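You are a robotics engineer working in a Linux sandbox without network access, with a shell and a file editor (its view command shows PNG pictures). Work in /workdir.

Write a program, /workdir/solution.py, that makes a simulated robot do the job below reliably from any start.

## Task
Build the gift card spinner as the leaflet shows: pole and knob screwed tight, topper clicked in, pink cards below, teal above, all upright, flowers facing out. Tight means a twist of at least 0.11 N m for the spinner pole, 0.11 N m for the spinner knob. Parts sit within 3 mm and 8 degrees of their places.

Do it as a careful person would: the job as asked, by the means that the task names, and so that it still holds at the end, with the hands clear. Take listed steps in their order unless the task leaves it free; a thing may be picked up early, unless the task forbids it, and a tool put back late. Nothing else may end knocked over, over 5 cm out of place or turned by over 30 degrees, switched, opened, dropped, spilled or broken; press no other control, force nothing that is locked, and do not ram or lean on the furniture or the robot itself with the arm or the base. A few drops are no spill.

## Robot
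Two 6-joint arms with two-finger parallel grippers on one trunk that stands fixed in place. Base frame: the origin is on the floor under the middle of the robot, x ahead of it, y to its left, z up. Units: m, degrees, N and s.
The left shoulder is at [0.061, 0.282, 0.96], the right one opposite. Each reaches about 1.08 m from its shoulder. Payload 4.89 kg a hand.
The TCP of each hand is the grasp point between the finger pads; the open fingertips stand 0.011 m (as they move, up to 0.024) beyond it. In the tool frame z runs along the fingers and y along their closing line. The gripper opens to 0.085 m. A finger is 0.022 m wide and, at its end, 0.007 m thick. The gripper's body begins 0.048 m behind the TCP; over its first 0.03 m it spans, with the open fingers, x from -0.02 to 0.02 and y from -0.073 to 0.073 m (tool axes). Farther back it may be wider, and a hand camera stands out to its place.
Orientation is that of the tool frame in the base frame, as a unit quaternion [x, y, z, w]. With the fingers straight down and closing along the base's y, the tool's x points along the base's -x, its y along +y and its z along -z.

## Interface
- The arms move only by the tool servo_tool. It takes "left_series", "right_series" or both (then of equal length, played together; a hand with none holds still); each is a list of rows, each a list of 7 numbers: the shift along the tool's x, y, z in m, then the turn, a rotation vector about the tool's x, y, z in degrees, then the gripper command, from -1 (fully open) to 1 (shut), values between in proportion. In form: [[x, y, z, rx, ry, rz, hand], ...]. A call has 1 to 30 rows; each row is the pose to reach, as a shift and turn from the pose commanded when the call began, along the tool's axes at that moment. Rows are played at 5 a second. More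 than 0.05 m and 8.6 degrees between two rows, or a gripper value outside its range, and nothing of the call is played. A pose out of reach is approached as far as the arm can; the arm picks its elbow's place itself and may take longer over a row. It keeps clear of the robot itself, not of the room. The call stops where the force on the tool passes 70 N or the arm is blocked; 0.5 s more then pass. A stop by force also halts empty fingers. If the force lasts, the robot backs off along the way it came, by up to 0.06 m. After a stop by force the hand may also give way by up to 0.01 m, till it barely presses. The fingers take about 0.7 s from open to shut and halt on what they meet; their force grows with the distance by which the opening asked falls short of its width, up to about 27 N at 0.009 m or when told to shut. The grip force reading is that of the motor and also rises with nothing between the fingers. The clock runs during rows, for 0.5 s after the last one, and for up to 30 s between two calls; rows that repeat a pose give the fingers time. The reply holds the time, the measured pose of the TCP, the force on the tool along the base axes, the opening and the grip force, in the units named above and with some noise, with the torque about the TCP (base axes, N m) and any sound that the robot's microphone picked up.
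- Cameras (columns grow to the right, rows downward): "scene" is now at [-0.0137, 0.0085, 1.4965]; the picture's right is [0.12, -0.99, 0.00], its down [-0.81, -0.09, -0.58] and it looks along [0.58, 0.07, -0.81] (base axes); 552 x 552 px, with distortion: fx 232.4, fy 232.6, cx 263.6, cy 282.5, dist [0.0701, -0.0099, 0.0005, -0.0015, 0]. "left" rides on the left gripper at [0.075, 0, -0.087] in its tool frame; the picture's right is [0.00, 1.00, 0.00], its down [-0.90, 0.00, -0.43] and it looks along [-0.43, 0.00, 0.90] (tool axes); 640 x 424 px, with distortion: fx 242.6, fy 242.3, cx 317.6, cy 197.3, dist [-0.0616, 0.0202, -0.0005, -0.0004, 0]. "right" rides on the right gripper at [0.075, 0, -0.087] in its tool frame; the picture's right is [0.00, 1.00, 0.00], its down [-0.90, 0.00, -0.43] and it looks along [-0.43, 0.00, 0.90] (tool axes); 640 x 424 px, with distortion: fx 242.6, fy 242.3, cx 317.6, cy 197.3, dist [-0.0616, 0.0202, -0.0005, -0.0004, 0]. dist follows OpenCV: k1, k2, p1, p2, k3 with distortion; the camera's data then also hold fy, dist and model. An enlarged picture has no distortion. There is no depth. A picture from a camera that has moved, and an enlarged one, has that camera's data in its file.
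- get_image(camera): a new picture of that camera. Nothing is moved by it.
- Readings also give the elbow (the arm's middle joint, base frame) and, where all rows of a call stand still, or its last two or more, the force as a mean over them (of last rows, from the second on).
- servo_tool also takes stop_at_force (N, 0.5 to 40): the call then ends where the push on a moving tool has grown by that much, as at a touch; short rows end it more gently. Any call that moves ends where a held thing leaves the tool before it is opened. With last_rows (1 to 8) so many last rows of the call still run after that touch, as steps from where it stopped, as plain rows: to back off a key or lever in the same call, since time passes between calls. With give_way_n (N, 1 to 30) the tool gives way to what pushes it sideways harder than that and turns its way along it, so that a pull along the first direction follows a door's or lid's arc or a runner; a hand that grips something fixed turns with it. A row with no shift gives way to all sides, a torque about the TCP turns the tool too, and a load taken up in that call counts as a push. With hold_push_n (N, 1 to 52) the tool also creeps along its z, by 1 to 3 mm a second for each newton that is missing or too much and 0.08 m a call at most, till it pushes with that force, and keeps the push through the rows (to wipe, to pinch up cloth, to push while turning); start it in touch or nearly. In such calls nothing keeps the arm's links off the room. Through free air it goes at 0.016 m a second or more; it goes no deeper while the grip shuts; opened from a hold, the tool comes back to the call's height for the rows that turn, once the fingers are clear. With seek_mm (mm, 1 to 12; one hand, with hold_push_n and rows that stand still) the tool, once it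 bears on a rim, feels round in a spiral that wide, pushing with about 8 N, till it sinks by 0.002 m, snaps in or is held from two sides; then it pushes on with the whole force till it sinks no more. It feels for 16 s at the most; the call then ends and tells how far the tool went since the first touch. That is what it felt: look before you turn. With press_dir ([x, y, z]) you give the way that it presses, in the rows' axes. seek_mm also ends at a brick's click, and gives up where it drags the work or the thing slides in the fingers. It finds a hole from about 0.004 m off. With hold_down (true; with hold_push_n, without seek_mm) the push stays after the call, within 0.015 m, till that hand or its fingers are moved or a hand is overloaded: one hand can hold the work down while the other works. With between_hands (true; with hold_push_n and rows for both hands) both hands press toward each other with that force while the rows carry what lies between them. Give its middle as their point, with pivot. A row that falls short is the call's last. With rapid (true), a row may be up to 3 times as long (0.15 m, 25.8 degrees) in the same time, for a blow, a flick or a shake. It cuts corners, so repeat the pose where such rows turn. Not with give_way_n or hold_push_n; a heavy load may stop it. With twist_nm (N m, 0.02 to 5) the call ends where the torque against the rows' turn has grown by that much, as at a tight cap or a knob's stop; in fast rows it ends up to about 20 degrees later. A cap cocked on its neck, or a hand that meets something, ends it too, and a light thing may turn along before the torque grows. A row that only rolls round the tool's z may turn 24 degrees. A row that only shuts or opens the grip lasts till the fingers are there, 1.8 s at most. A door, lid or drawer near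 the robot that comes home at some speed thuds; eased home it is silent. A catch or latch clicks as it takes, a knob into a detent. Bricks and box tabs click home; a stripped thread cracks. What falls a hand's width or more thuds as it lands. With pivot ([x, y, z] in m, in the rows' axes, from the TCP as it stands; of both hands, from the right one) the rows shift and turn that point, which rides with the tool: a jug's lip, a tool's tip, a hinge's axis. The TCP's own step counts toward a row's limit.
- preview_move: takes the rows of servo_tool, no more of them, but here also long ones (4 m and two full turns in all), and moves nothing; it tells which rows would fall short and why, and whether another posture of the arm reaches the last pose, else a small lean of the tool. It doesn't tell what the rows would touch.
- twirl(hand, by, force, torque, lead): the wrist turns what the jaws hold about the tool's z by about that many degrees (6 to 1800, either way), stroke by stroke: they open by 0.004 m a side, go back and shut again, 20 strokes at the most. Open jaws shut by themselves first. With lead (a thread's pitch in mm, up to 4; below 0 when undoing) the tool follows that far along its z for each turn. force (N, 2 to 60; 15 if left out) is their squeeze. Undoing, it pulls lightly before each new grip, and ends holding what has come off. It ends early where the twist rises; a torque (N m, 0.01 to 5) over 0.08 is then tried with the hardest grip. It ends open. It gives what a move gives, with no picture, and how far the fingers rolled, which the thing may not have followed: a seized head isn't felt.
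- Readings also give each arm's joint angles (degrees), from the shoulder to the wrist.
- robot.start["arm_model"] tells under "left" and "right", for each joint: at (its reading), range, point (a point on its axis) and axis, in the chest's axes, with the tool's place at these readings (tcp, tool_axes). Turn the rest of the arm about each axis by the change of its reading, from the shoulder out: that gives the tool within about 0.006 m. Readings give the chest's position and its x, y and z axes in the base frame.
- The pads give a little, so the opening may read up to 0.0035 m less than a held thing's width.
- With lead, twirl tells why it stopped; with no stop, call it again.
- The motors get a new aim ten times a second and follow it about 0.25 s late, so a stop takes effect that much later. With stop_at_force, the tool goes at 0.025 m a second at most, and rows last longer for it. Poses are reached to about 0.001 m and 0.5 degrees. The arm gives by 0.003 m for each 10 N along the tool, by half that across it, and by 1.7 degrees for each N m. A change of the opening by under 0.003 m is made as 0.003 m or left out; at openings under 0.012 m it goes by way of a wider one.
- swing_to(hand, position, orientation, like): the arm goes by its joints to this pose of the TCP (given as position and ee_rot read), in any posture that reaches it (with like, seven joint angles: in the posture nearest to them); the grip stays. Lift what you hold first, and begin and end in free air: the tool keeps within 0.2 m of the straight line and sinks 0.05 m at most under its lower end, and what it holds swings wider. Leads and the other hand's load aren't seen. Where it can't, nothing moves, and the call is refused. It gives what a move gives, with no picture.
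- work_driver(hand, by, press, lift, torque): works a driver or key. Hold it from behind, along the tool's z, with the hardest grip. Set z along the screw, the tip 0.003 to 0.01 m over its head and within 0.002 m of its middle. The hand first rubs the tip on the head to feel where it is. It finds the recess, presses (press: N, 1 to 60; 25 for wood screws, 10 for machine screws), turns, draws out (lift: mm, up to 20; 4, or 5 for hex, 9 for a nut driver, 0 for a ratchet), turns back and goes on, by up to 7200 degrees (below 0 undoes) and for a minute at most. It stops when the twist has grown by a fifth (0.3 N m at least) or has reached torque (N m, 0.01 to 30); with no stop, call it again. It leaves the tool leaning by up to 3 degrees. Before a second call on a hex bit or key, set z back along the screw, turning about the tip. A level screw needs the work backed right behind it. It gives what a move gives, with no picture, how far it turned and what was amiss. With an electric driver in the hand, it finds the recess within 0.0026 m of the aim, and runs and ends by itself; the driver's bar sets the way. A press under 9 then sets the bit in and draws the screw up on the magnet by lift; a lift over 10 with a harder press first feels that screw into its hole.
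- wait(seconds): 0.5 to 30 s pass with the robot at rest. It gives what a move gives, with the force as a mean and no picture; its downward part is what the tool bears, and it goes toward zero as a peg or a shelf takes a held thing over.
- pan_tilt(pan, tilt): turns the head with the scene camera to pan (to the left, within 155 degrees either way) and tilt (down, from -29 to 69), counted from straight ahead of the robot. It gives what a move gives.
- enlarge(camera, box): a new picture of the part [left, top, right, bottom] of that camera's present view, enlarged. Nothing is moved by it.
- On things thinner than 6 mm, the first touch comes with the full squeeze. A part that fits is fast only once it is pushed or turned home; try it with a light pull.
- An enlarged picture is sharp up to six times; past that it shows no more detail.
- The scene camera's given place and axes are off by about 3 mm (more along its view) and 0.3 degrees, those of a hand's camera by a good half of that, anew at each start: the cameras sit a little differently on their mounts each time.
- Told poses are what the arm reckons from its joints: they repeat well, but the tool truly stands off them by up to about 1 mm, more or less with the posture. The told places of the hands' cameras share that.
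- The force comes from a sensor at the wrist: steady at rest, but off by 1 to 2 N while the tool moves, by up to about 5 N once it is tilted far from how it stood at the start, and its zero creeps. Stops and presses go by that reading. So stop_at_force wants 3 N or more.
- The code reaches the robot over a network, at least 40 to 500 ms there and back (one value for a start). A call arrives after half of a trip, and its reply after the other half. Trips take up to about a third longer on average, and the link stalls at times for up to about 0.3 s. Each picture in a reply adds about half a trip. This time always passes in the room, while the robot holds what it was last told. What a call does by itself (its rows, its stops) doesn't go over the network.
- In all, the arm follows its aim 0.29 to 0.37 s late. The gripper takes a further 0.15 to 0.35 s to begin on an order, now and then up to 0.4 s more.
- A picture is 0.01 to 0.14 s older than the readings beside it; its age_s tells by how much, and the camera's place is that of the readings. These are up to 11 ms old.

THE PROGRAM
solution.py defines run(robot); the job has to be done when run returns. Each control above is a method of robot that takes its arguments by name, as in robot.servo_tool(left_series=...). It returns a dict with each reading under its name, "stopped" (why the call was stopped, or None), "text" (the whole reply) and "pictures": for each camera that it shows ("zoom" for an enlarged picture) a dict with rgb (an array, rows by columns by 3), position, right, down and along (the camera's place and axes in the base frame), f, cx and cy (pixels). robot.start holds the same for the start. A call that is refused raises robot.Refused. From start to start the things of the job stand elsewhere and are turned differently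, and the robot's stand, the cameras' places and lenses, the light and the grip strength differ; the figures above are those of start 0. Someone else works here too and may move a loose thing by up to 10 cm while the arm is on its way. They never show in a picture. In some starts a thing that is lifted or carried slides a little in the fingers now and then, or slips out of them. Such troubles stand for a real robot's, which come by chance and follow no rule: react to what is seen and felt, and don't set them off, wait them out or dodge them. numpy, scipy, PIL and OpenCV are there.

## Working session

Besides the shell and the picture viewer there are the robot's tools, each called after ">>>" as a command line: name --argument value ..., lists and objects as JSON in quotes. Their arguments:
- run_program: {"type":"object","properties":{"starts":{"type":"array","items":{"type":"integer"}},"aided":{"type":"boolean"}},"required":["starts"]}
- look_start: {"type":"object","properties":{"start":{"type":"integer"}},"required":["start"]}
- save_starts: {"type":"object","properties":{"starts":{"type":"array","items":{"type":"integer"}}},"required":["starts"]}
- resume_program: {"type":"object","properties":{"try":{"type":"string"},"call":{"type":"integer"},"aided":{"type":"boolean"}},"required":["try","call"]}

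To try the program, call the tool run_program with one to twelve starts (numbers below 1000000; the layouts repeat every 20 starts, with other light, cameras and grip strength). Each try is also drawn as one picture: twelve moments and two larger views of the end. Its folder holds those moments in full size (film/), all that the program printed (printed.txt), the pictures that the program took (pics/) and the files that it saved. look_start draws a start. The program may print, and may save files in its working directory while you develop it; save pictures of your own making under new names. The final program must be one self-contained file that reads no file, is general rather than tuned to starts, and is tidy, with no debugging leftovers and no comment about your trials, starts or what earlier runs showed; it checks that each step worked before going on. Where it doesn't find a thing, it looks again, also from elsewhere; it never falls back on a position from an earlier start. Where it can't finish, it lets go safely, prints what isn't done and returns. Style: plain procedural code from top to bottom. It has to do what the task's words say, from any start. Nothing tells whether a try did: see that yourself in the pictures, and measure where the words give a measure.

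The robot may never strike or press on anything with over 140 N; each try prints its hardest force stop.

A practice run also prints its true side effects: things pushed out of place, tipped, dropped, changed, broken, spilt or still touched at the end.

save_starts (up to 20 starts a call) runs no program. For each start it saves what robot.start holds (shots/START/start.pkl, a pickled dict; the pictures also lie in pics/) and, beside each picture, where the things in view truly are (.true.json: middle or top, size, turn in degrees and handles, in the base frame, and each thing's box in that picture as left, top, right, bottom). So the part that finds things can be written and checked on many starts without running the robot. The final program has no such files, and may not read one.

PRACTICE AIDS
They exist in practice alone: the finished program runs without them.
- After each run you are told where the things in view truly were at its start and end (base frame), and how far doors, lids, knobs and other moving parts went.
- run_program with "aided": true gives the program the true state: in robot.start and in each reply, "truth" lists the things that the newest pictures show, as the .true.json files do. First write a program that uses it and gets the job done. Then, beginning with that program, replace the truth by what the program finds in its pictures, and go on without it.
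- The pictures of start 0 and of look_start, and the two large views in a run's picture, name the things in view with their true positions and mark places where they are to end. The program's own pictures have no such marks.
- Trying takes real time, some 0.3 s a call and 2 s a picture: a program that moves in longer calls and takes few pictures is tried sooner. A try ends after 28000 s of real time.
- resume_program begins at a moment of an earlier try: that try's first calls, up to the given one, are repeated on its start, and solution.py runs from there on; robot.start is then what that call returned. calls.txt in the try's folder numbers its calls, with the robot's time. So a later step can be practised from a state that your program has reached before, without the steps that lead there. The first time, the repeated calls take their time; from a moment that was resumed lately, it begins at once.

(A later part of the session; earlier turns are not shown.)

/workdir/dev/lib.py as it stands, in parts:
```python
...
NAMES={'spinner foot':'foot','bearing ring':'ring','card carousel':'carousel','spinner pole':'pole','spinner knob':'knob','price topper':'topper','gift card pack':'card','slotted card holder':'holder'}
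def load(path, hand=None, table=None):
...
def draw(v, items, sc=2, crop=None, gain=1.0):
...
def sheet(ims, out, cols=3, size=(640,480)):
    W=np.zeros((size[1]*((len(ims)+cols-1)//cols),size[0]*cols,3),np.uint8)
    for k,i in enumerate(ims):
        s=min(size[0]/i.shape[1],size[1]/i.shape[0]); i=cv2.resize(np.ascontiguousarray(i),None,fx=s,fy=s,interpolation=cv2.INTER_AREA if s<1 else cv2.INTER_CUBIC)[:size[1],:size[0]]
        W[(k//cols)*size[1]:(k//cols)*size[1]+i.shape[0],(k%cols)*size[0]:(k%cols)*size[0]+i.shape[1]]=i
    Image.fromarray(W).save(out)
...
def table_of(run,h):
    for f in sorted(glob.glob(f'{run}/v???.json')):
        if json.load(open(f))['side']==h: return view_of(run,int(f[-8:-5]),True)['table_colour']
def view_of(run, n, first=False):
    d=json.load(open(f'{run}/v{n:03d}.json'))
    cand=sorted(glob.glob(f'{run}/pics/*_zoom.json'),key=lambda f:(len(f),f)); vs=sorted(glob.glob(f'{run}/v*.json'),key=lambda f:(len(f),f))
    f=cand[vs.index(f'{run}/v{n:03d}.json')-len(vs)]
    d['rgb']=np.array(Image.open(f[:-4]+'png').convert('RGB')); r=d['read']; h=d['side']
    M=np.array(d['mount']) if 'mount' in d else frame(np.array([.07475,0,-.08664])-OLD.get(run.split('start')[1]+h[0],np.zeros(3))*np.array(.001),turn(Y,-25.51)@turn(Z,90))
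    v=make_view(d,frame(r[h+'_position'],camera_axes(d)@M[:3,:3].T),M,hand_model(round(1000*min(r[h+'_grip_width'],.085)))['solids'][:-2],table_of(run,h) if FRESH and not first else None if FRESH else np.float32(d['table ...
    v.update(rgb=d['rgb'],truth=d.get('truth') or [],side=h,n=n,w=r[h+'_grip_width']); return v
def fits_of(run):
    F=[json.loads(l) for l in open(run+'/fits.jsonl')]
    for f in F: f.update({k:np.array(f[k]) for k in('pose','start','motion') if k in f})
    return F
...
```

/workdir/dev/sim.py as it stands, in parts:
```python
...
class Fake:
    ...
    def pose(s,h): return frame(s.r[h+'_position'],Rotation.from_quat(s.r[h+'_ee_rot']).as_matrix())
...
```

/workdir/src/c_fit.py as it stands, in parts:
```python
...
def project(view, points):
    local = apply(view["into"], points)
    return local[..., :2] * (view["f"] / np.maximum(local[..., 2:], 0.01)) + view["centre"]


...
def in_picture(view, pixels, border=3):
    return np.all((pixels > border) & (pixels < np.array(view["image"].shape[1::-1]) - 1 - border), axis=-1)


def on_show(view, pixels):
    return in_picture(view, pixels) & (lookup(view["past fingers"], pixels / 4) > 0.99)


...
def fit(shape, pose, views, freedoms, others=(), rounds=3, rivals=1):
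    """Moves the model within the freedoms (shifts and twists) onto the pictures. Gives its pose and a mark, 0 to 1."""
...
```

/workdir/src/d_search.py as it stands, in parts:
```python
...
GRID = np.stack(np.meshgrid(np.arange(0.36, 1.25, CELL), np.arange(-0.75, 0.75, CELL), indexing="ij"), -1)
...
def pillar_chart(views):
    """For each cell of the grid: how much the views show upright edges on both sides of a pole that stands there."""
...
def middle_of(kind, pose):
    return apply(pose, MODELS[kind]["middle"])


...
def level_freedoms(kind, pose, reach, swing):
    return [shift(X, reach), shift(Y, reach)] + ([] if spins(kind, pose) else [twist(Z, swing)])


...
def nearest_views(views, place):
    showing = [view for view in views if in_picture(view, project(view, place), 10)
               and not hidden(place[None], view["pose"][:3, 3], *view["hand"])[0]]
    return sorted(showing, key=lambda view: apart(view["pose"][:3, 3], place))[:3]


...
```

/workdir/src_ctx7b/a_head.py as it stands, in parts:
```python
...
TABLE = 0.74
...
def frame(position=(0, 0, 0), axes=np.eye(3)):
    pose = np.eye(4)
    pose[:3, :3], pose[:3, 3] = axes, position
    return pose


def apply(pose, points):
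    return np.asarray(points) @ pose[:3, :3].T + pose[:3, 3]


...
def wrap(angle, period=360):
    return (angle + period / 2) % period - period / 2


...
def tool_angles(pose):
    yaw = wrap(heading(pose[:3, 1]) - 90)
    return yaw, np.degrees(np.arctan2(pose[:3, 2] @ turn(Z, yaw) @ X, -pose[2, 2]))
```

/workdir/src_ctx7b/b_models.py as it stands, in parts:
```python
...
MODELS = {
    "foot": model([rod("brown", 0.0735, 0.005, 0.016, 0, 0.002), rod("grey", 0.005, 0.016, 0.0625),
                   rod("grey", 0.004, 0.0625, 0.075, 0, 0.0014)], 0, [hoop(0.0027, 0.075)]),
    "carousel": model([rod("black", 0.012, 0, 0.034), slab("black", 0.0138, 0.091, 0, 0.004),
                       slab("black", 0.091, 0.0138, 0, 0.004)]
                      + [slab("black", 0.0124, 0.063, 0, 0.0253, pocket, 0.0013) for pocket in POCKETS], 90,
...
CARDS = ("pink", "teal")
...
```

View /workdir/m.png

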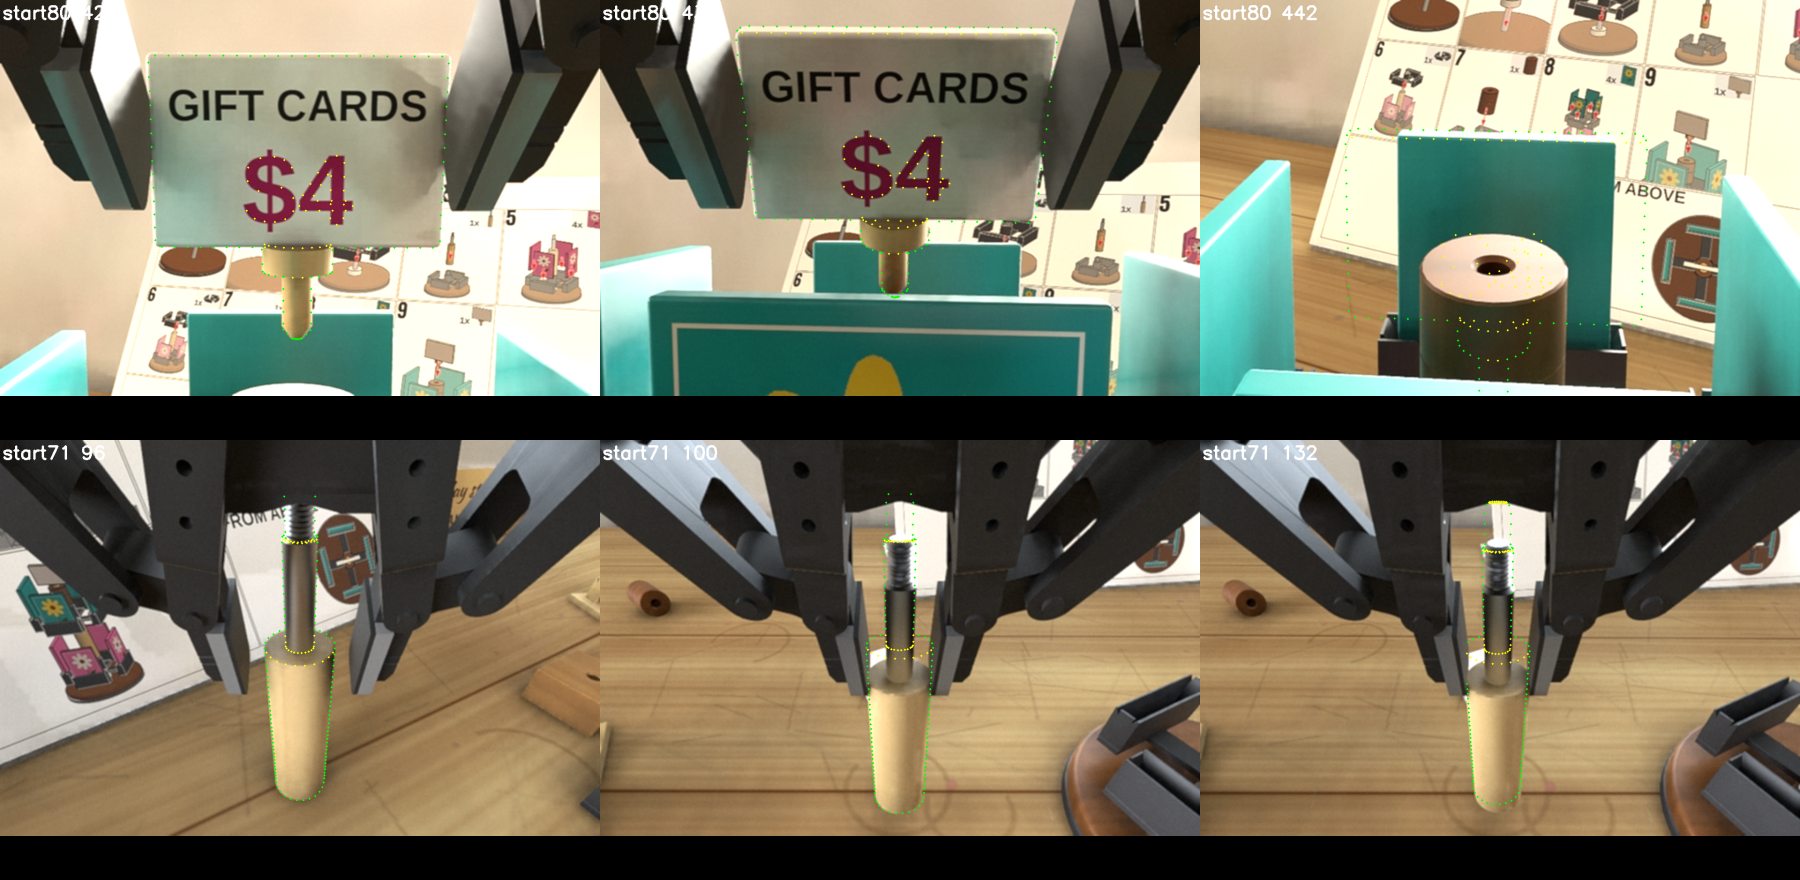

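```bash
cd /workdir; export OMP_NUM_THREADS=1 OPENBLAS_NUM_THREADS=1; cat > dev/t38.py <<'E'
# natural slides: truth against the prior at the first look of each hold
exec(open('/workdir/dev/lib.py').read())
tot=0
for run in sorted(glob.glob('runs/01[4-9]_start*')+glob.glob('runs/02*_start*')):
    if not glob.glob(run+'/fits.jsonl'): continue
    seen=set(); cnt=0
    for f in fits_of(run):
        b=f['before'][f['first']]; n=f['views'][0]
        if n in seen or len(f['views'])>1: continue
        seen.add(n)
        if b['state']!='held': continue
        d=json.load(open(f'{run}/v{n:03d}.json')); k=b['kind']; P=np.array(b['pose'])
        tr=[x for x in d['truth'] if NAMES.get(x['name'])==('card' if k in CARDS else k)]
        if not tr: continue
        mid=middle_of(k,P); x=min(tr,key=lambda x:np.linalg.norm(x['centre']-mid)); e=np.array(x['centre'])-mid; e[2]+={'foot':.003}.get(k,0)
        r=d['read']; h=d['side']; R=Rotation.from_quat(r[h+'_ee_rot']).as_matrix(); dt=x['tilt']-np.degrees(np.arccos(min(1,P[2,2])))
        if k=='knob': dt=wrap(dt,180) if abs(P[2,2])>.5 else dt
        tot+=1
        if np.linalg.norm(e)>.0032 or abs(dt)>2.2: print(run[5:],n,k,'base',np.round(1000*e,1),'tool',np.round(1000*R.T@e,1),'dtilt %.1f'%dt,'pitch %.0f'%tool_angles(frame(axes=R))[1])
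print(tot)
E
python3 dev/t38.py
```

```text
014_start0 376 teal base [ 2.8 -6.5 -8.3] tool [-7.1 -0.8  8.2] dtilt -0.1 pitch -0
014_start0 379 teal base [-0.  -2.3 -3.2] tool [-2.1 -1.3  3.2] dtilt 1.8 pitch -2
014_start1 129 foot base [-0.3  0.3 -3.8] tool [1.1 0.1 3.7] dtilt 3.8 pitch 10
014_start4 228 pink base [-1.4 -0.5 -8.6] tool [-0.   0.3  8.7] dtilt -0.1 pitch -10
014_start4 278 pink base [-2.8 -0.8  3.3] tool [ 2.2  0.5 -3.8] dtilt 0.8 pitch 11
015_start2 461 topper base [ 2.1 -0.6 -7. ] tool [ 4.8 -1.2  5.3] dtilt 1.5 pitch 56
015_start2 464 topper base [ 0.7 -0.2 -0.5] tool [ 0.2 -0.5  0.7] dtilt 7.7 pitch 62
015_start4 46 foot base [-1.2  0.4 -5.1] tool [0.9 0.9 5.1] dtilt 0.9 pitch -0
015_start4 194 pink base [ 0.5 -0.3 -3.3] tool [0.  0.3 3.4] dtilt -0.2 pitch 10
015_start4 258 pink base [4.4 1.2 0.7] tool [-4.  -0.3  2.3] dtilt 172.6 pitch 40
015_start4 319 pink base [ 1.1  0.5 -0.3] tool [1.2 0.1 0.6] dtilt 179.8 pitch -10
015_start6 214 pink base [ 4.8 -0.1  8.4] tool [ 3.3  0.  -9. ] dtilt -0.2 pitch 10
015_start6 355 teal base [-1.5  0.9  2.7] tool [ 1.5  0.7 -2.7] dtilt -0.2 pitch 1
015_start6 418 topper base [-2.7  2.6  3.1] tool [ 2.4  1.  -4.1] dtilt -0.1 pitch 20
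016_start10 404 topper base [-1.2  8.1  1. ] tool [-8.2  1.3  0.4] dtilt -3.9 pitch 10
016_start10 406 topper base [-0.9 -4.8  4.1] tool [ 4.1  1.5 -4.7] dtilt -3.8 pitch 10
016_start35 331 teal base [-0.8  0.4 -5.8] tool [0.4 0.8 5.8] dtilt -0.2 pitch -0
016_start35 374 topper base [-1.5  3.7  5.1] tool [ 2.  -0.6 -6.1] dtilt 2.8 pitch -56
016_start37 398 topper base [ 1.  -1.3  2.4] tool [ 1.1  0.3 -2.6] dtilt 2.7 pitch -56
016_start37 401 topper base [ 3.3 -2.4 10.8] tool [ 7.   1.7 -9. ] dtilt 2.8 pitch -56
016_start39 202 pink base [-0.6 -0.7 -3.5] tool [-0.2  0.3  3.6] dtilt 0.7 pitch 10
016_start39 226 pink base [-0.2  0.3 -4. ] tool [ 1.  -0.   3.8] dtilt -0.1 pitch 10
016_start39 377 teal base [-0.2  0.1 -9.5] tool [0.2 0.2 9.5] dtilt -0.4 pitch -0
016_start39 398 teal base [ 0.1 -1.  -6.7] tool [0.9 0.1 6.7] dtilt -0.3 pitch -0
017_start41 133 foot base [ -4.1   2.1 -30.3] tool [ 4.6 -0.3 30.3] dtilt -0.1 pitch 0
017_start41 180 foot base [1.3 0.7 6.8] tool [-1.3  0.6 -6.8] dtilt 4.9 pitch 0
017_start41 317 foot base [ 2.1 -0.5  2.1] tool [-2.1 -0.5 -2.1] dtilt 3.6 pitch -0
017_start47 253 pink base [ 0.7  0.5 -7.9] tool [ 2.2 -0.2  7.6] dtilt -0.2 pitch 10
017_start48 289 pink base [-1.1 -0.9 -0.8] tool [ 0.9 -1.3  0.3] dtilt 178.5 pitch 39
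017_start49 89 foot base [  0.1   1.3 -30.1] tool [-0.8  1.2 30.1] dtilt -0.1 pitch -0
017_start49 91 foot base [  3.7   3.1 -11.4] tool [-6.6  1.  10.5] dtilt 5.9 pitch -10
018_start60 236 pink base [-0.3  0.3 -3.4] tool [ 0.5 -0.4  3.4] dtilt 1.7 pitch 10
018_start60 297 pink base [ 2.9 -2.2 -7.9] tool [-2.   1.3  8.3] dtilt -0.1 pitch 10
018_start60 381 knob base [ 2.   2.6 -0.8] tool [-1.8  1.2  2.5] dtilt 5.9 pitch 40
018_start60 785 teal base [-2.1  0.4  1.9] tool [2.6 1.1 0.2] dtilt 3.5 pitch -50
018_start61 221 pink base [ -0.4   0.  -19.6] tool [ 3.  -0.4 19.4] dtilt -0.2 pitch 9
018_start61 266 pink base [-1.2  0.4 -5.5] tool [1.3 1.3 5.3] dtilt -0.4 pitch 10
018_start61 557 teal base [ 0.1 -0.9 -0.8] tool [ 0.8 -0.7  0.3] dtilt 179.9 pitch 40
018_start61 580 teal base [20.1 11.7 -3.2] tool [-18.5   0.   14.4] dtilt 3.0 pitch 30
018_start62 312 pink base [-0.4  0.4 -0.8] tool [0.6 0.6 0.5] dtilt 179.9 pitch 40
018_start62 513 teal base [-0.  -0.7 -4.9] tool [ 0.  -0.7  4.9] dtilt -0.2 pitch 0
018_start62 578 teal base [-8.1  2.2  0.8] tool [ 5.8 -0.9 -6. ] dtilt 167.7 pitch 41
018_start62 580 teal base [-6.8  3.6  1.7] tool [ 4.7 -1.5 -6.2] dtilt 166.4 pitch 40
018_start62 582 teal base [-6.7  2.1 12.1] tool [ -1.8  -1.1 -13.8] dtilt 163.7 pitch 37
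018_start62 659 teal base [-4.5  1.5  2.3] tool [ 5.3 -0.3  0.8] dtilt 6.8 pitch -34
018_start62 673 teal base [ 0.4 -5.2 -0.1] tool [ 5.2 -0.5  0.1] dtilt 7.8 pitch -0
018_start62 747 topper base [0.2 1.9 1.5] tool [2.3 0.1 0.7] dtilt 2.7 pitch -56
018_start66 488 teal base [-0.6 -0.3 -0.5] tool [ 0.8  0.1 -0.1] dtilt 179.8 pitch 40
018_start67 48 ring base [-3.2 -0.7  0.1] tool [ 3.1 -0.7 -0.6] dtilt 0.5 pitch 10
018_start67 145 pole base [-0.2 -0.4  3.8] tool [ 2.7 -0.2 -2.8] dtilt 0.7 pitch -50
019_start70 213 pink base [ 0.2 -0.2 -6.2] tool [1.1 0.3 6.1] dtilt -0.4 pitch 10
019_start70 320 pink base [-1.   0.9 -4.9] tool [-0.5  0.4  5. ] dtilt 1.8 pitch 9
019_start70 524 topper base [4.1 0.2 0.7] tool [-4.1  0.2  0. ] dtilt -0.9 pitch 10
019_start70 543 topper base [ 0.6 -1.7  3.9] tool [ 2.3  0.3 -3.6] dtilt 2.7 pitch -56
019_start71 100 pole base [ -1.3   0.9 -12.8] tool [ 5.5  1.  11.6] dtilt -0.2 pitch 20
019_start71 132 pole base [ -1.3   0.1 -14. ] tool [ 6.   0.2 12.7] dtilt 0.7 pitch 20
019_start71 164 pole base [ -2.5   0.9 -13.7] tool [ 7.  1. 12.] dtilt 0.8 pitch 20
019_start71 196 pole base [ -1.9   0.5 -16.6] tool [ 7.4  0.6 14.9] dtilt 3.0 pitch 20
019_start71 198 pole base [ -3.1   0.1 -11.1] tool [6.7 0.2 9.4] dtilt 2.8 pitch 20
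019_start75 407 topper base [ 1.1 -2.4  4. ] tool [ 1.9  0.2 -4.4] dtilt 2.8 pitch -56
019_start80 133 pink base [ -2.4  -1.8 -12.9] tool [-0.7  0.3 13.3] dtilt 3.7 pitch 10
019_start80 198 pink base [-0.4 -0.6 -6.5] tool [ 1.8 -0.3  6.3] dtilt -0.0 pitch 10
019_start80 389 teal base [-0.   0.4 -5.2] tool [-0.4 -0.1  5.1] dtilt -0.2 pitch -0
019_start80 425 topper base [ 1.9  0.7 -0.2] tool [-1.   0.   1.7] dtilt 4.6 pitch 56
019_start80 438 topper base [5.  1.8 4.7] tool [-6.8 -0.5  1.9] dtilt 23.3 pitch 57
777
```

```bash
cd /workdir; export OMP_NUM_THREADS=1 OPENBLAS_NUM_THREADS=1; cat > dev/t39.py <<'E'
exec(open('/workdir/dev/lib.py').read())
run='runs/019_start77'; pose=frame([.65,-.239,TABLE]); ims=[]
views=[view_of(run,int(f[-8:-5])) for f in sorted(glob.glob(f'{run}/v???.json')) if 14<=int(f[-8:-5])<=36]
ch=pillar_chart(views); i,j=np.unravel_index(np.argmin(np.linalg.norm(GRID-pose[:2,3],axis=2)),ch.shape); print('chart at truth',ch[i-2:i+3,j-2:j+3].max(),'max',ch.max())
peaks=np.argwhere((ch==ndimage.maximum_filter(ch,9))&(ch>.12)); print(sorted([(round(float(ch[tuple(p)]),2),GRID[tuple(p)].round(3).tolist()) for p in peaks])[::-1][:10])
for v in views:
    p=project(v,apply(pose,[[0,0,.05]]))
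    if in_picture(v,p,5).all():
        print(v['n'],v['pose'][:3,3],on_show(v,p[None]),fit(MODELS['pole'],pose,[v],level_freedoms('pole',pose,.004,0))[1])
        ims.append(np.ascontiguousarray(draw(v,[('pole',pose)],3,100,1.1))); cv2.putText(ims[-1],f"{v['n']}",(5,30),0,.9,(255,0,0),2)
print([v['n'] for v in nearest_views(views,middle_of('pole',pose))], fit(MODELS['pole'],pose,nearest_views(views,middle_of('pole',pose)),level_freedoms('pole',pose,.008,0)))
sheet(ims,'m.png',3,(500,420))
E
python3 dev/t39.py
```

```text
chart at truth 0.35895193 max 0.4318541
[(0.43, [1.08, -0.411]), (0.4, [0.522, -0.114]), (0.39, [0.663, -0.321]), (0.38, [0.633, -0.396]), (0.38, [0.573, -0.345]), (0.38, [0.573, -0.414]), (0.38, [0.543, -0.174]), (0.38, [0.525, -0.318]), (0.37, [1.104, -0.231]), (0.37, [0.789, 0.297])]
14 [0.5269 0.082  1.1637] [[ True]] 0.46126798762956817
23 [0.7053 0.1559 1.1626] [[ True]] 0.5493593277333717
27 [ 0.5281 -0.0792  1.1621] [[ True]] 0.5054196914767979
29 [ 0.5005 -0.3601  1.1559] [[ True]] 0.5105526414774937
31 [ 0.7009 -0.3397  1.1555] [[ True]] 0.5015373815646714
34 [ 0.8474 -0.4351  1.163 ] [[ True]] 0.5191653107457086
[31, 29, 27] (array([[ 1.    ,  0.    ,  0.    ,  0.6489],
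       [ 0.    ,  1.    ,  0.    , -0.2409],
       [ 0.    ,  0.    ,  1.    ,  0.74  ],
       [ 0.    ,  0.    ,  0.    ,  1.    ]]), 0.46936679250879)
```

View /workdir/m.png

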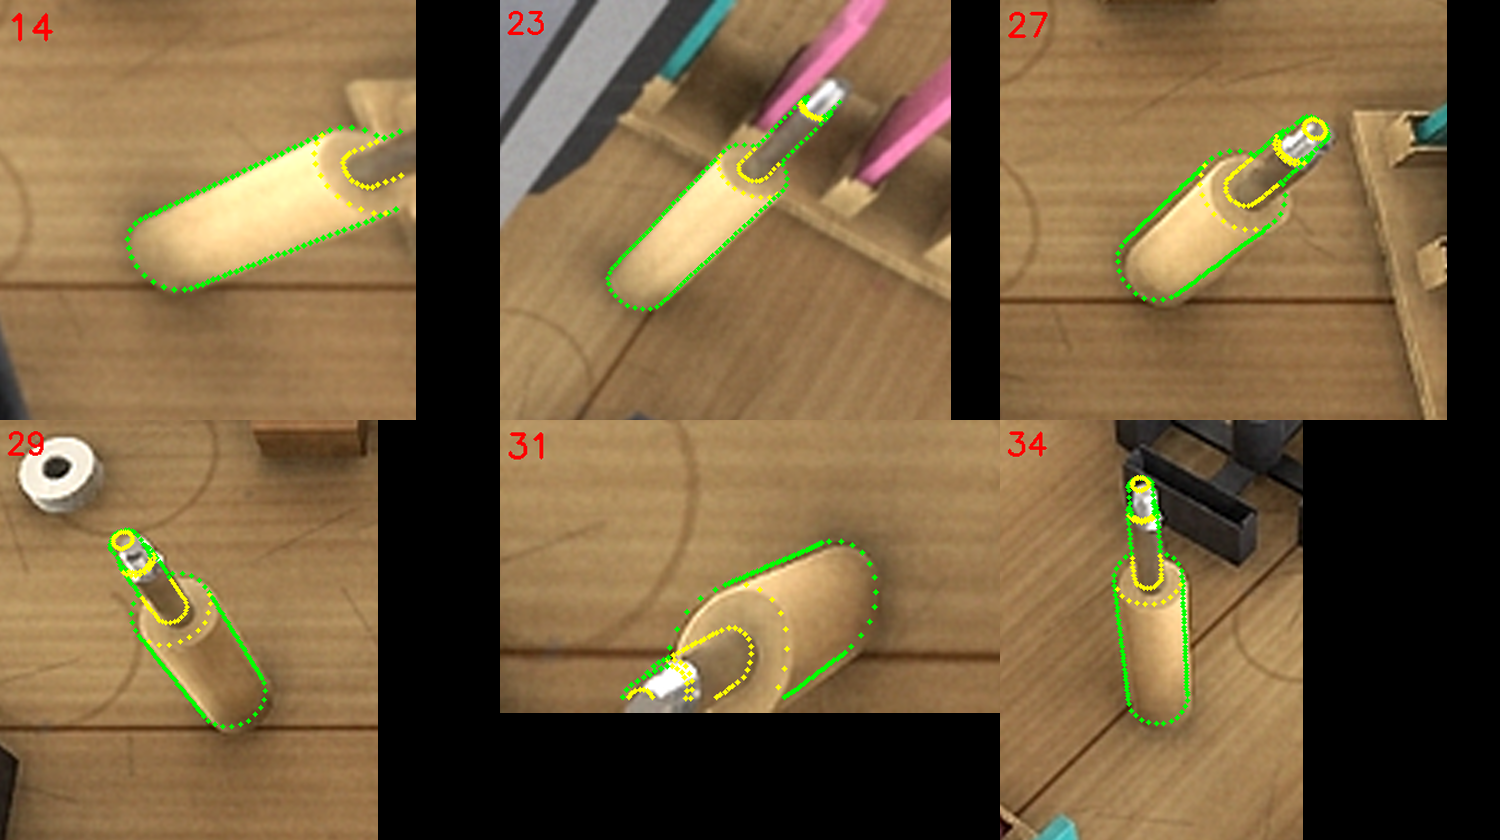

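```bash
cd /workdir && ls src dev | head -80 && wc -l src/*.py && cat src/d_search.py
```

```text
dev:
colours.py
d1.py
drops.py
ed.py
fake.py
layouts.py
lib.py
log.py
mkresume.sh
mont.py
near.py
recal.py
replay.py
show.py
sim.py
t1.py
t10.py
t11.py
t12.py
t13.py
t14.py
t15.py
t16.py
t17.py
t18.py
t19.py
t2.py
t20.py
t21.py
t22.py
t23.py
t3.py
t30.py
t31.py
t32.py
t33.py
t34.py
t35.py
t36.py
t37.py
t38.py
t39.py
t4.py
t5.py
t6.py
t7.py
t8.py
t9.py
tune.py
x2.py
x3.py
xlib.py
xlib2.py
z1.py

src:
a_head.py
b_models.py
c_aview.py
c_fit.py
d_search.py
d_track.py
e_reach.py
f_move.py
g_survey.py
h_plan.py
i_handle.py
j_job.py
   71 src/a_head.py
  185 src/b_models.py
   30 src/c_aview.py
  152 src/c_fit.py
  263 src/d_search.py
   86 src/d_track.py
  103 src/e_reach.py
  114 src/f_move.py
  158 src/g_survey.py
  217 src/h_plan.py
  295 src/i_handle.py
  121 src/j_job.py
 1795 total
# ---------------------------------------------------------------- searching pictures for things

CELL = 0.003
SIGN_MIDDLE = 0.038 * Z
GRID = np.stack(np.meshgrid(np.arange(0.36, 1.25, CELL), np.arange(-0.75, 0.75, CELL), indexing="ij"), -1)


def colour_chart(views, colour, height):
    """For each cell of the grid, at a height over the table: how much its views show the colour, and how many do."""
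    points = np.dstack([GRID, np.full(GRID.shape[:2], TABLE + height)])
    total, count = np.zeros((2, *GRID.shape[:2]), np.float32)
    for view in views:
        pixels = project(view, points)
        seen = on_show(view, pixels)
        total += seen * lookup(view["colours"][colour], pixels)
        count += seen
    return total / np.maximum(count, 1), count


def pillar_chart(views):
    """For each cell of the grid: how much the views show upright edges on both sides of a pole that stands there."""
    total, count = np.zeros((2, *GRID.shape[:2]), np.float32)
    for view in views:
        light = cv2.GaussianBlur(view["image"].mean(2), (0, 0), 1.2)
        slope = np.dstack(np.gradient(light)[::-1]) / (light[..., None] + 0.2)
        rays = np.dstack(np.indices(light.shape)[::-1]) - project(view, view["pose"][:3, 3] - Z)
        rays /= np.linalg.norm(rays, axis=2, keepdims=True) + 1e-9
        across, along = np.abs(rays[..., 0] * slope[..., 1] - rays[..., 1] * slope[..., 0]), np.sum(rays * slope, 2)
        edges = cv2.dilate(np.float32(across / (across + 3 * np.abs(along) + 0.015)), np.ones((3, 3)))
        sideways = (GRID - view["pose"][:2, 3]) @ turn(Z, 90)[:2, :2]
        sideways /= np.linalg.norm(sideways, axis=2, keepdims=True) + 1e-9
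        sides, seen = np.zeros((2, *GRID.shape[:2])), True
        for side, height in itertools.product((0, 1), np.linspace(0.012, 0.076, 5)):
            points = np.dstack([GRID + (side - 0.5) * 0.025 * sideways, np.full(GRID.shape[:2], TABLE + height)])
            pixels = project(view, points)
            seen &= on_show(view, pixels)
            sides[side] += lookup(edges, pixels) / 5
        total += seen * np.sqrt(sides[0] * sides[1]) * lookup(view["colours"]["pale"], project(
            view, np.dstack([GRID, np.full(GRID.shape[:2], TABLE + 0.05)])))
        count += seen
    return total / (count + 0.5)


def resting(kind, stance, place, yaw):
    """The pose of a thing that rests on the table with its middle over the place."""
    axes = turn(Z, yaw) @ turn(Y, stance[0])
    return frame([*(place[:2] - (axes @ MODELS[kind]["middle"])[:2]), TABLE + stance[1]], axes)


def middle_of(kind, pose):
    return apply(pose, MODELS[kind]["middle"])


def template(kind, stance, yaw):
    """The thing's section less the band round it, each with the weight 1."""
    cells = int(MODELS[kind]["radius"] / CELL) + 6
    ticks = CELL * np.arange(-cells, cells + 1)
    points = np.array([(x, y, TABLE + stance[4]) for x in ticks for y in ticks])
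    points = apply(inverse(resting(kind, stance, np.zeros(2), yaw)), points)
    inside = np.any([(points @ piece["planes"][:, :3].T + piece["planes"][:, 3]).max(1) < 0.0005
                     for piece in MODELS[kind]["pieces"] if piece["colour"] == stance[3]], axis=0)
    steps = ndimage.distance_transform_edt(~inside.reshape(len(ticks), -1))
    band = (steps > 2) & (steps <= 5)
    return np.float32((steps == 0) / inside.sum() - band / band.sum())


def candidates(kind, stance, views, allowed, most):
    """The poses at which the pictures' colours are most like the thing's section."""
    yaws = np.arange(0, stance[2] or 1, 10)
    if stance[3] == "pale":
        scores = pillar_chart(views)[None]
    else:
        chart, count = colour_chart(views, *stance[3:])
        scores = np.array([cv2.filter2D(chart, -1, template(kind, stance, yaw)) for yaw in yaws]) * (count > 0)
    best = scores.max(0) * allowed
    peaks = np.argwhere((best == ndimage.maximum_filter(best, 9)) & (best > 0.12))
    peaks = sorted(map(tuple, peaks), key=lambda cell: -best[cell])[:most]
    return [resting(kind, stance, GRID[cell], yaws[scores[:, cell[0], cell[1]].argmax()]) for cell in peaks]


def spins(kind, pose):
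    """Whether the thing, in this pose, looks the same however it is turned about the vertical."""
    return MODELS[kind]["period"] == 0 and abs(pose[2, 2]) > 0.9


def level_freedoms(kind, pose, reach, swing):
    return [shift(X, reach), shift(Y, reach)] + ([] if spins(kind, pose) else [twist(Z, swing)])


def occluders(things, slots, place):
    """The solids of those things and holders' slots that stand near enough to hide the place."""
    bodies = [(MODELS[thing["kind"]], thing["pose"]) for thing in things] + [(SLOT, slot) for slot in slots]
    return [(shape["solids"], pose) for shape, pose in bodies if apart(pose[:3, 3], place) < 0.16]


def overlap(kind, pose, thing, slack):
    """Whether a thing at this pose would share room with another."""
    return (gap(MODELS[kind], pose, MODELS[thing["kind"]], thing["pose"]) < -slack
            or np.linalg.norm(middle_of(kind, pose) - middle_of(thing["kind"], thing["pose"])) < 0.015)


def solidity(kind, pose, views):
    """1 less the share of a card's place in which the pictures show bare table."""
    corners, shares = MODELS[kind]["pieces"][0]["corners"], [0.0]
    points = np.array([(a + b) / 2 for a, b in itertools.combinations(corners, 2)])
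    points = apply(pose, 0.8 * points + 0.2 * points.mean(0))
    points = points[points[:, 2] > min(TABLE + 0.04, points[:, 2].mean())]
    for view in views:
        pixels = project(view, points)
        shares.append(np.mean(lookup(view["colours"]["pale"], pixels[None])[0] * in_picture(view, pixels)))
    return 1 - max(shares)


def nearest_views(views, place):
    showing = [view for view in views if in_picture(view, project(view, place), 10)
               and not hidden(place[None], view["pose"][:3, 3], *view["hand"])[0]]
    return sorted(showing, key=lambda view: apart(view["pose"][:3, 3], place))[:3]


def likelihood(kind, pose):
    """A match counts less at the very edge of the arms' reach, and each time that a close look has refuted it."""
    place = middle_of(kind, pose)
    beyond = min(apart(place, arm_base(hand)) for hand in HANDS) - 0.97
    refuted = sum(kind == other and np.linalg.norm(place - middle_of(kind, there)) < 0.02
                  and abs(pose[:3, 2] @ there[:3, 2]) > 0.97 for other, there in STATE["refuted"])
    return (1 - 4 * max(beyond, 0)) * 0.65 ** refuted


def other_end(kind):
    """The turn that swaps a thing's ends."""
    return frame(2 * MODELS[kind]["middle"][2] * Z, turn(X, 180))


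def likenesses(kind, pose):
    """The pose, and for the topper that in which its sign lies the same and its peg points the other way."""
    return [pose] + [moved(pose, apply(pose, SIGN_MIDDLE), twist(Z, 180))] * (kind == "topper")


def search(kind, views, known, allowed):
    """The matches of a kind of thing that rests on the table, other than the things known."""
    matches = []
    for stance in STANCES[kind]:
        for pose in candidates(kind, stance, views, allowed, 2 * COUNTS[kind] + 4):
            if (any(overlap(kind, pose, thing, 0.006) for thing in known)
                    or any(gap(MODELS[kind], pose, *board) < -0.003 for board in STATE["boards"])):
                continue
            middle = middle_of(kind, pose)
            near = nearest_views(views, middle)
            for start in likenesses(kind, pose):
                others = occluders(known, [start] * (kind in CARDS and stance is STANCES[kind][0]), middle)
                pose, mark = fit(MODELS[kind], start, near, level_freedoms(kind, start, 0.008, 12), others, rivals=2)
                mark *= solidity(kind, pose, near) if kind in CARDS else 1
                mark *= (1 if stance is STANCES[kind][0] else 0.9) * (1 if len(near) > 1 else 0.8)
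                matches.append(match_at(kind, pose, mark))
    return matches


def match_at(kind, pose, mark):
    return {"kind": kind, "pose": pose, "mark": mark * likelihood(kind, pose), "state": "loose"}


def best_matches(matches, known, count):
    """The best matches that are good enough and share no room with each other or with the things known.
    One that is on its seat may do so with the spinner, whose models have no holes."""
    found = []
    for match in sorted(matches, key=lambda match: -match["mark"]):
        others = [thing for thing in known + found if thing["state"] != "built" or not match.get("on seat")]
        if match["mark"] > FOUND and not any(overlap(match["kind"], match["pose"], thing, 0.004) for thing in others):
            found.append(match)
    return found[:count]


def stray_chart(kind, views, points):
    """How much the views show a thing's colour at the points, where no known thing hides them or has that colour."""
    colour, bodies = STANCES[kind][-1][3], obstacles()[len(STATE["boards"]):]
    alike = [colour] + {"grey": ["white", "black"], "white": ["grey"]}.get(colour, [])
    pieces = [(apply(pose, piece["corners"]), piece["colour"]) for shape, pose in bodies for piece in shape["pieces"]]
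    total, count = np.zeros((2, *points.shape[:2]), np.float32)
    for view in views:
        eye, depths = view["pose"][:3, 3], np.full(view["image"].shape[:2], 9, np.float32)
        far = [np.linalg.norm(corners - eye, axis=1).max() for corners, _ in pieces]
        for i in np.argsort(far)[::-1]:
            rim = cv2.convexHull(np.int32(project(view, pieces[i][0])))
            cv2.fillConvexPoly(depths, rim, 0 if pieces[i][1] in alike else far[i])
        pixels, depths = project(view, points), cv2.erode(depths, np.ones((7, 7)))
        seen = on_show(view, pixels) & (np.linalg.norm(points - eye, axis=2) < lookup(depths, pixels))
        total += seen * lookup(view["colours"][colour], pixels)
        count += seen
    return total / (count + 1)


def stray_place(kind, views):
    """The place on or over the table that shows most of a thing's colour, other than the known things."""
    cells = table_cells(-0.04)[0]
    for board in STATE["boards"]:
        cells = cells[distances(*board, np.c_[cells, np.full(len(cells), TABLE)]) > 0.03]
    points = np.array([np.c_[cells, np.full(len(cells), TABLE + height)] for height in np.arange(0.004, 0.24, 0.008)])
    chart, points = stray_chart(kind, views, points).ravel(), points.reshape(-1, 3)
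    points, chart = points[chart >= 0.5 * chart.max()], chart[chart >= 0.5 * chart.max()]
    best = np.argsort(-chart)[:500]
    return points[best[np.argmax([chart[near] @ chart[near] ** 3
                                  for near in cKDTree(points).query_ball_point(points[best], 0.015)])]]


def stray_poses(kind, views, place):
    """Poses at any angle round a place at which the thing's colour fills its shape and not the band round it.
    They are the best of many random poses, bettered by ever smaller random steps."""
    shape, rng, ticks = MODELS[kind], np.random.default_rng(0), CELL * np.arange(-40, 41)
    chart = stray_chart(kind, views, place + np.stack(np.meshgrid(ticks, ticks, ticks, indexing="ij"), -1)
                        .reshape(len(ticks), -1, 3)).reshape(3 * [len(ticks)])
    cloud = rng.uniform(shape["points"].min(0) - 0.012, shape["points"].max(0) + 0.012, (20000, 3))
    part = model([piece for piece in shape["pieces"] if piece["colour"] == STANCES[kind][-1][3]])
    outside = distances(part, np.eye(4), cloud)
    inside, band = cloud[outside < 0][:150], cloud[(outside > 0.004) & (outside < 0.012)][:250]

    def worth(axes, middles):
        points = np.einsum("...ij,kj->i...k", axes, np.vstack([inside, band]) - part["middle"])
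        values = ndimage.map_coordinates(chart, (points + np.moveaxis(middles, -1, 0)[..., None]) / CELL + 40, order=1)
        return values[..., :len(inside)].mean(-1) - 0.7 * values[..., len(inside):].mean(-1)

    axes = Rotation.random(4000, rng).as_matrix()
    middles = np.einsum("nij,nj->ni", axes, part["middle"] - rng.choice(inside, 4000))
    best = np.argsort(-worth(axes, middles))[:40]
    axes, middles = axes[best], middles[best]
    for size in np.geomspace(1, 0.1, 30):
        steps = size * rng.normal(size=(20, 40, 6)) * np.linspace(0, 1, 20)[:, None, None]
        axes = Rotation.from_rotvec(0.4 * steps[..., 3:].reshape(-1, 3)).as_matrix().reshape(20, 40, 3, 3) @ axes
        middles = middles + 0.012 * steps[..., :3]
        best = worth(axes, middles).argmax(0), np.arange(40)
        axes, middles = axes[best], middles[best]
    best = np.argsort(-worth(axes, middles))[:8]
    return [frame(place + middles[i] - axes[i] @ part["middle"], axes[i]) for i in best]


def search_strays(kind, views, place):
    """The matches of a thing near a place where it may lean on others or lie on them."""
    shape, others, matches = MODELS[kind], occluders(STATE["things"], STATE["slots"], place), []
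    for pose in stray_poses(kind, views, place):
        freedoms = [shift(axis, 0.005) for axis in (X, Y, Z)] + [twist(axis, 8) for axis in pose[:3, :3].T]
        pose, mark = fit(shape, pose, views, freedoms[:6 if shape["period"] else 5], others, rounds=4, rivals=2)
        if pose[2, 2] < 0 and kind in ("ring", "knob", *CARDS):
            pose = pose @ other_end(kind)
        if not shape["period"]:
            pose = frame(pose[:3, 3], turn(Z, heading(pose[:3, 2])) @ turn(Y, np.degrees(np.arccos(pose[2, 2]))))
        if height_over_table(shape, pose) > -0.003:
            matches.append(match_at(kind, pose, 0.85 * mark))
    return matches


def find_boards(views):
    """Large light things at the back, such as the leaflet on its easel, as solids that lean away from the robot."""
    light = colour_chart(views, "grey", 0)[0] - colour_chart(views, "black", 0)[0]
    patches, count = ndimage.label(ndimage.binary_opening((light > 0.4) & (GRID[..., 0] > 0.7), iterations=3))
    boards = []
    for i in range(count):
        points = GRID[patches == i + 1]
        if len(points) * CELL ** 2 > 0.005:
            rim = cv2.approxPolyDP(cv2.convexHull(np.float32(points)), 0.005, True)[:, 0]
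            corners = [(x + lean, y, z) for x, y in rim for lean, z in ((0, TABLE), (0.05, TABLE + 0.28))]
            boards.append((model([convex("white", corners)], probe_step=0.02), np.eye(4)))
    return boards
```

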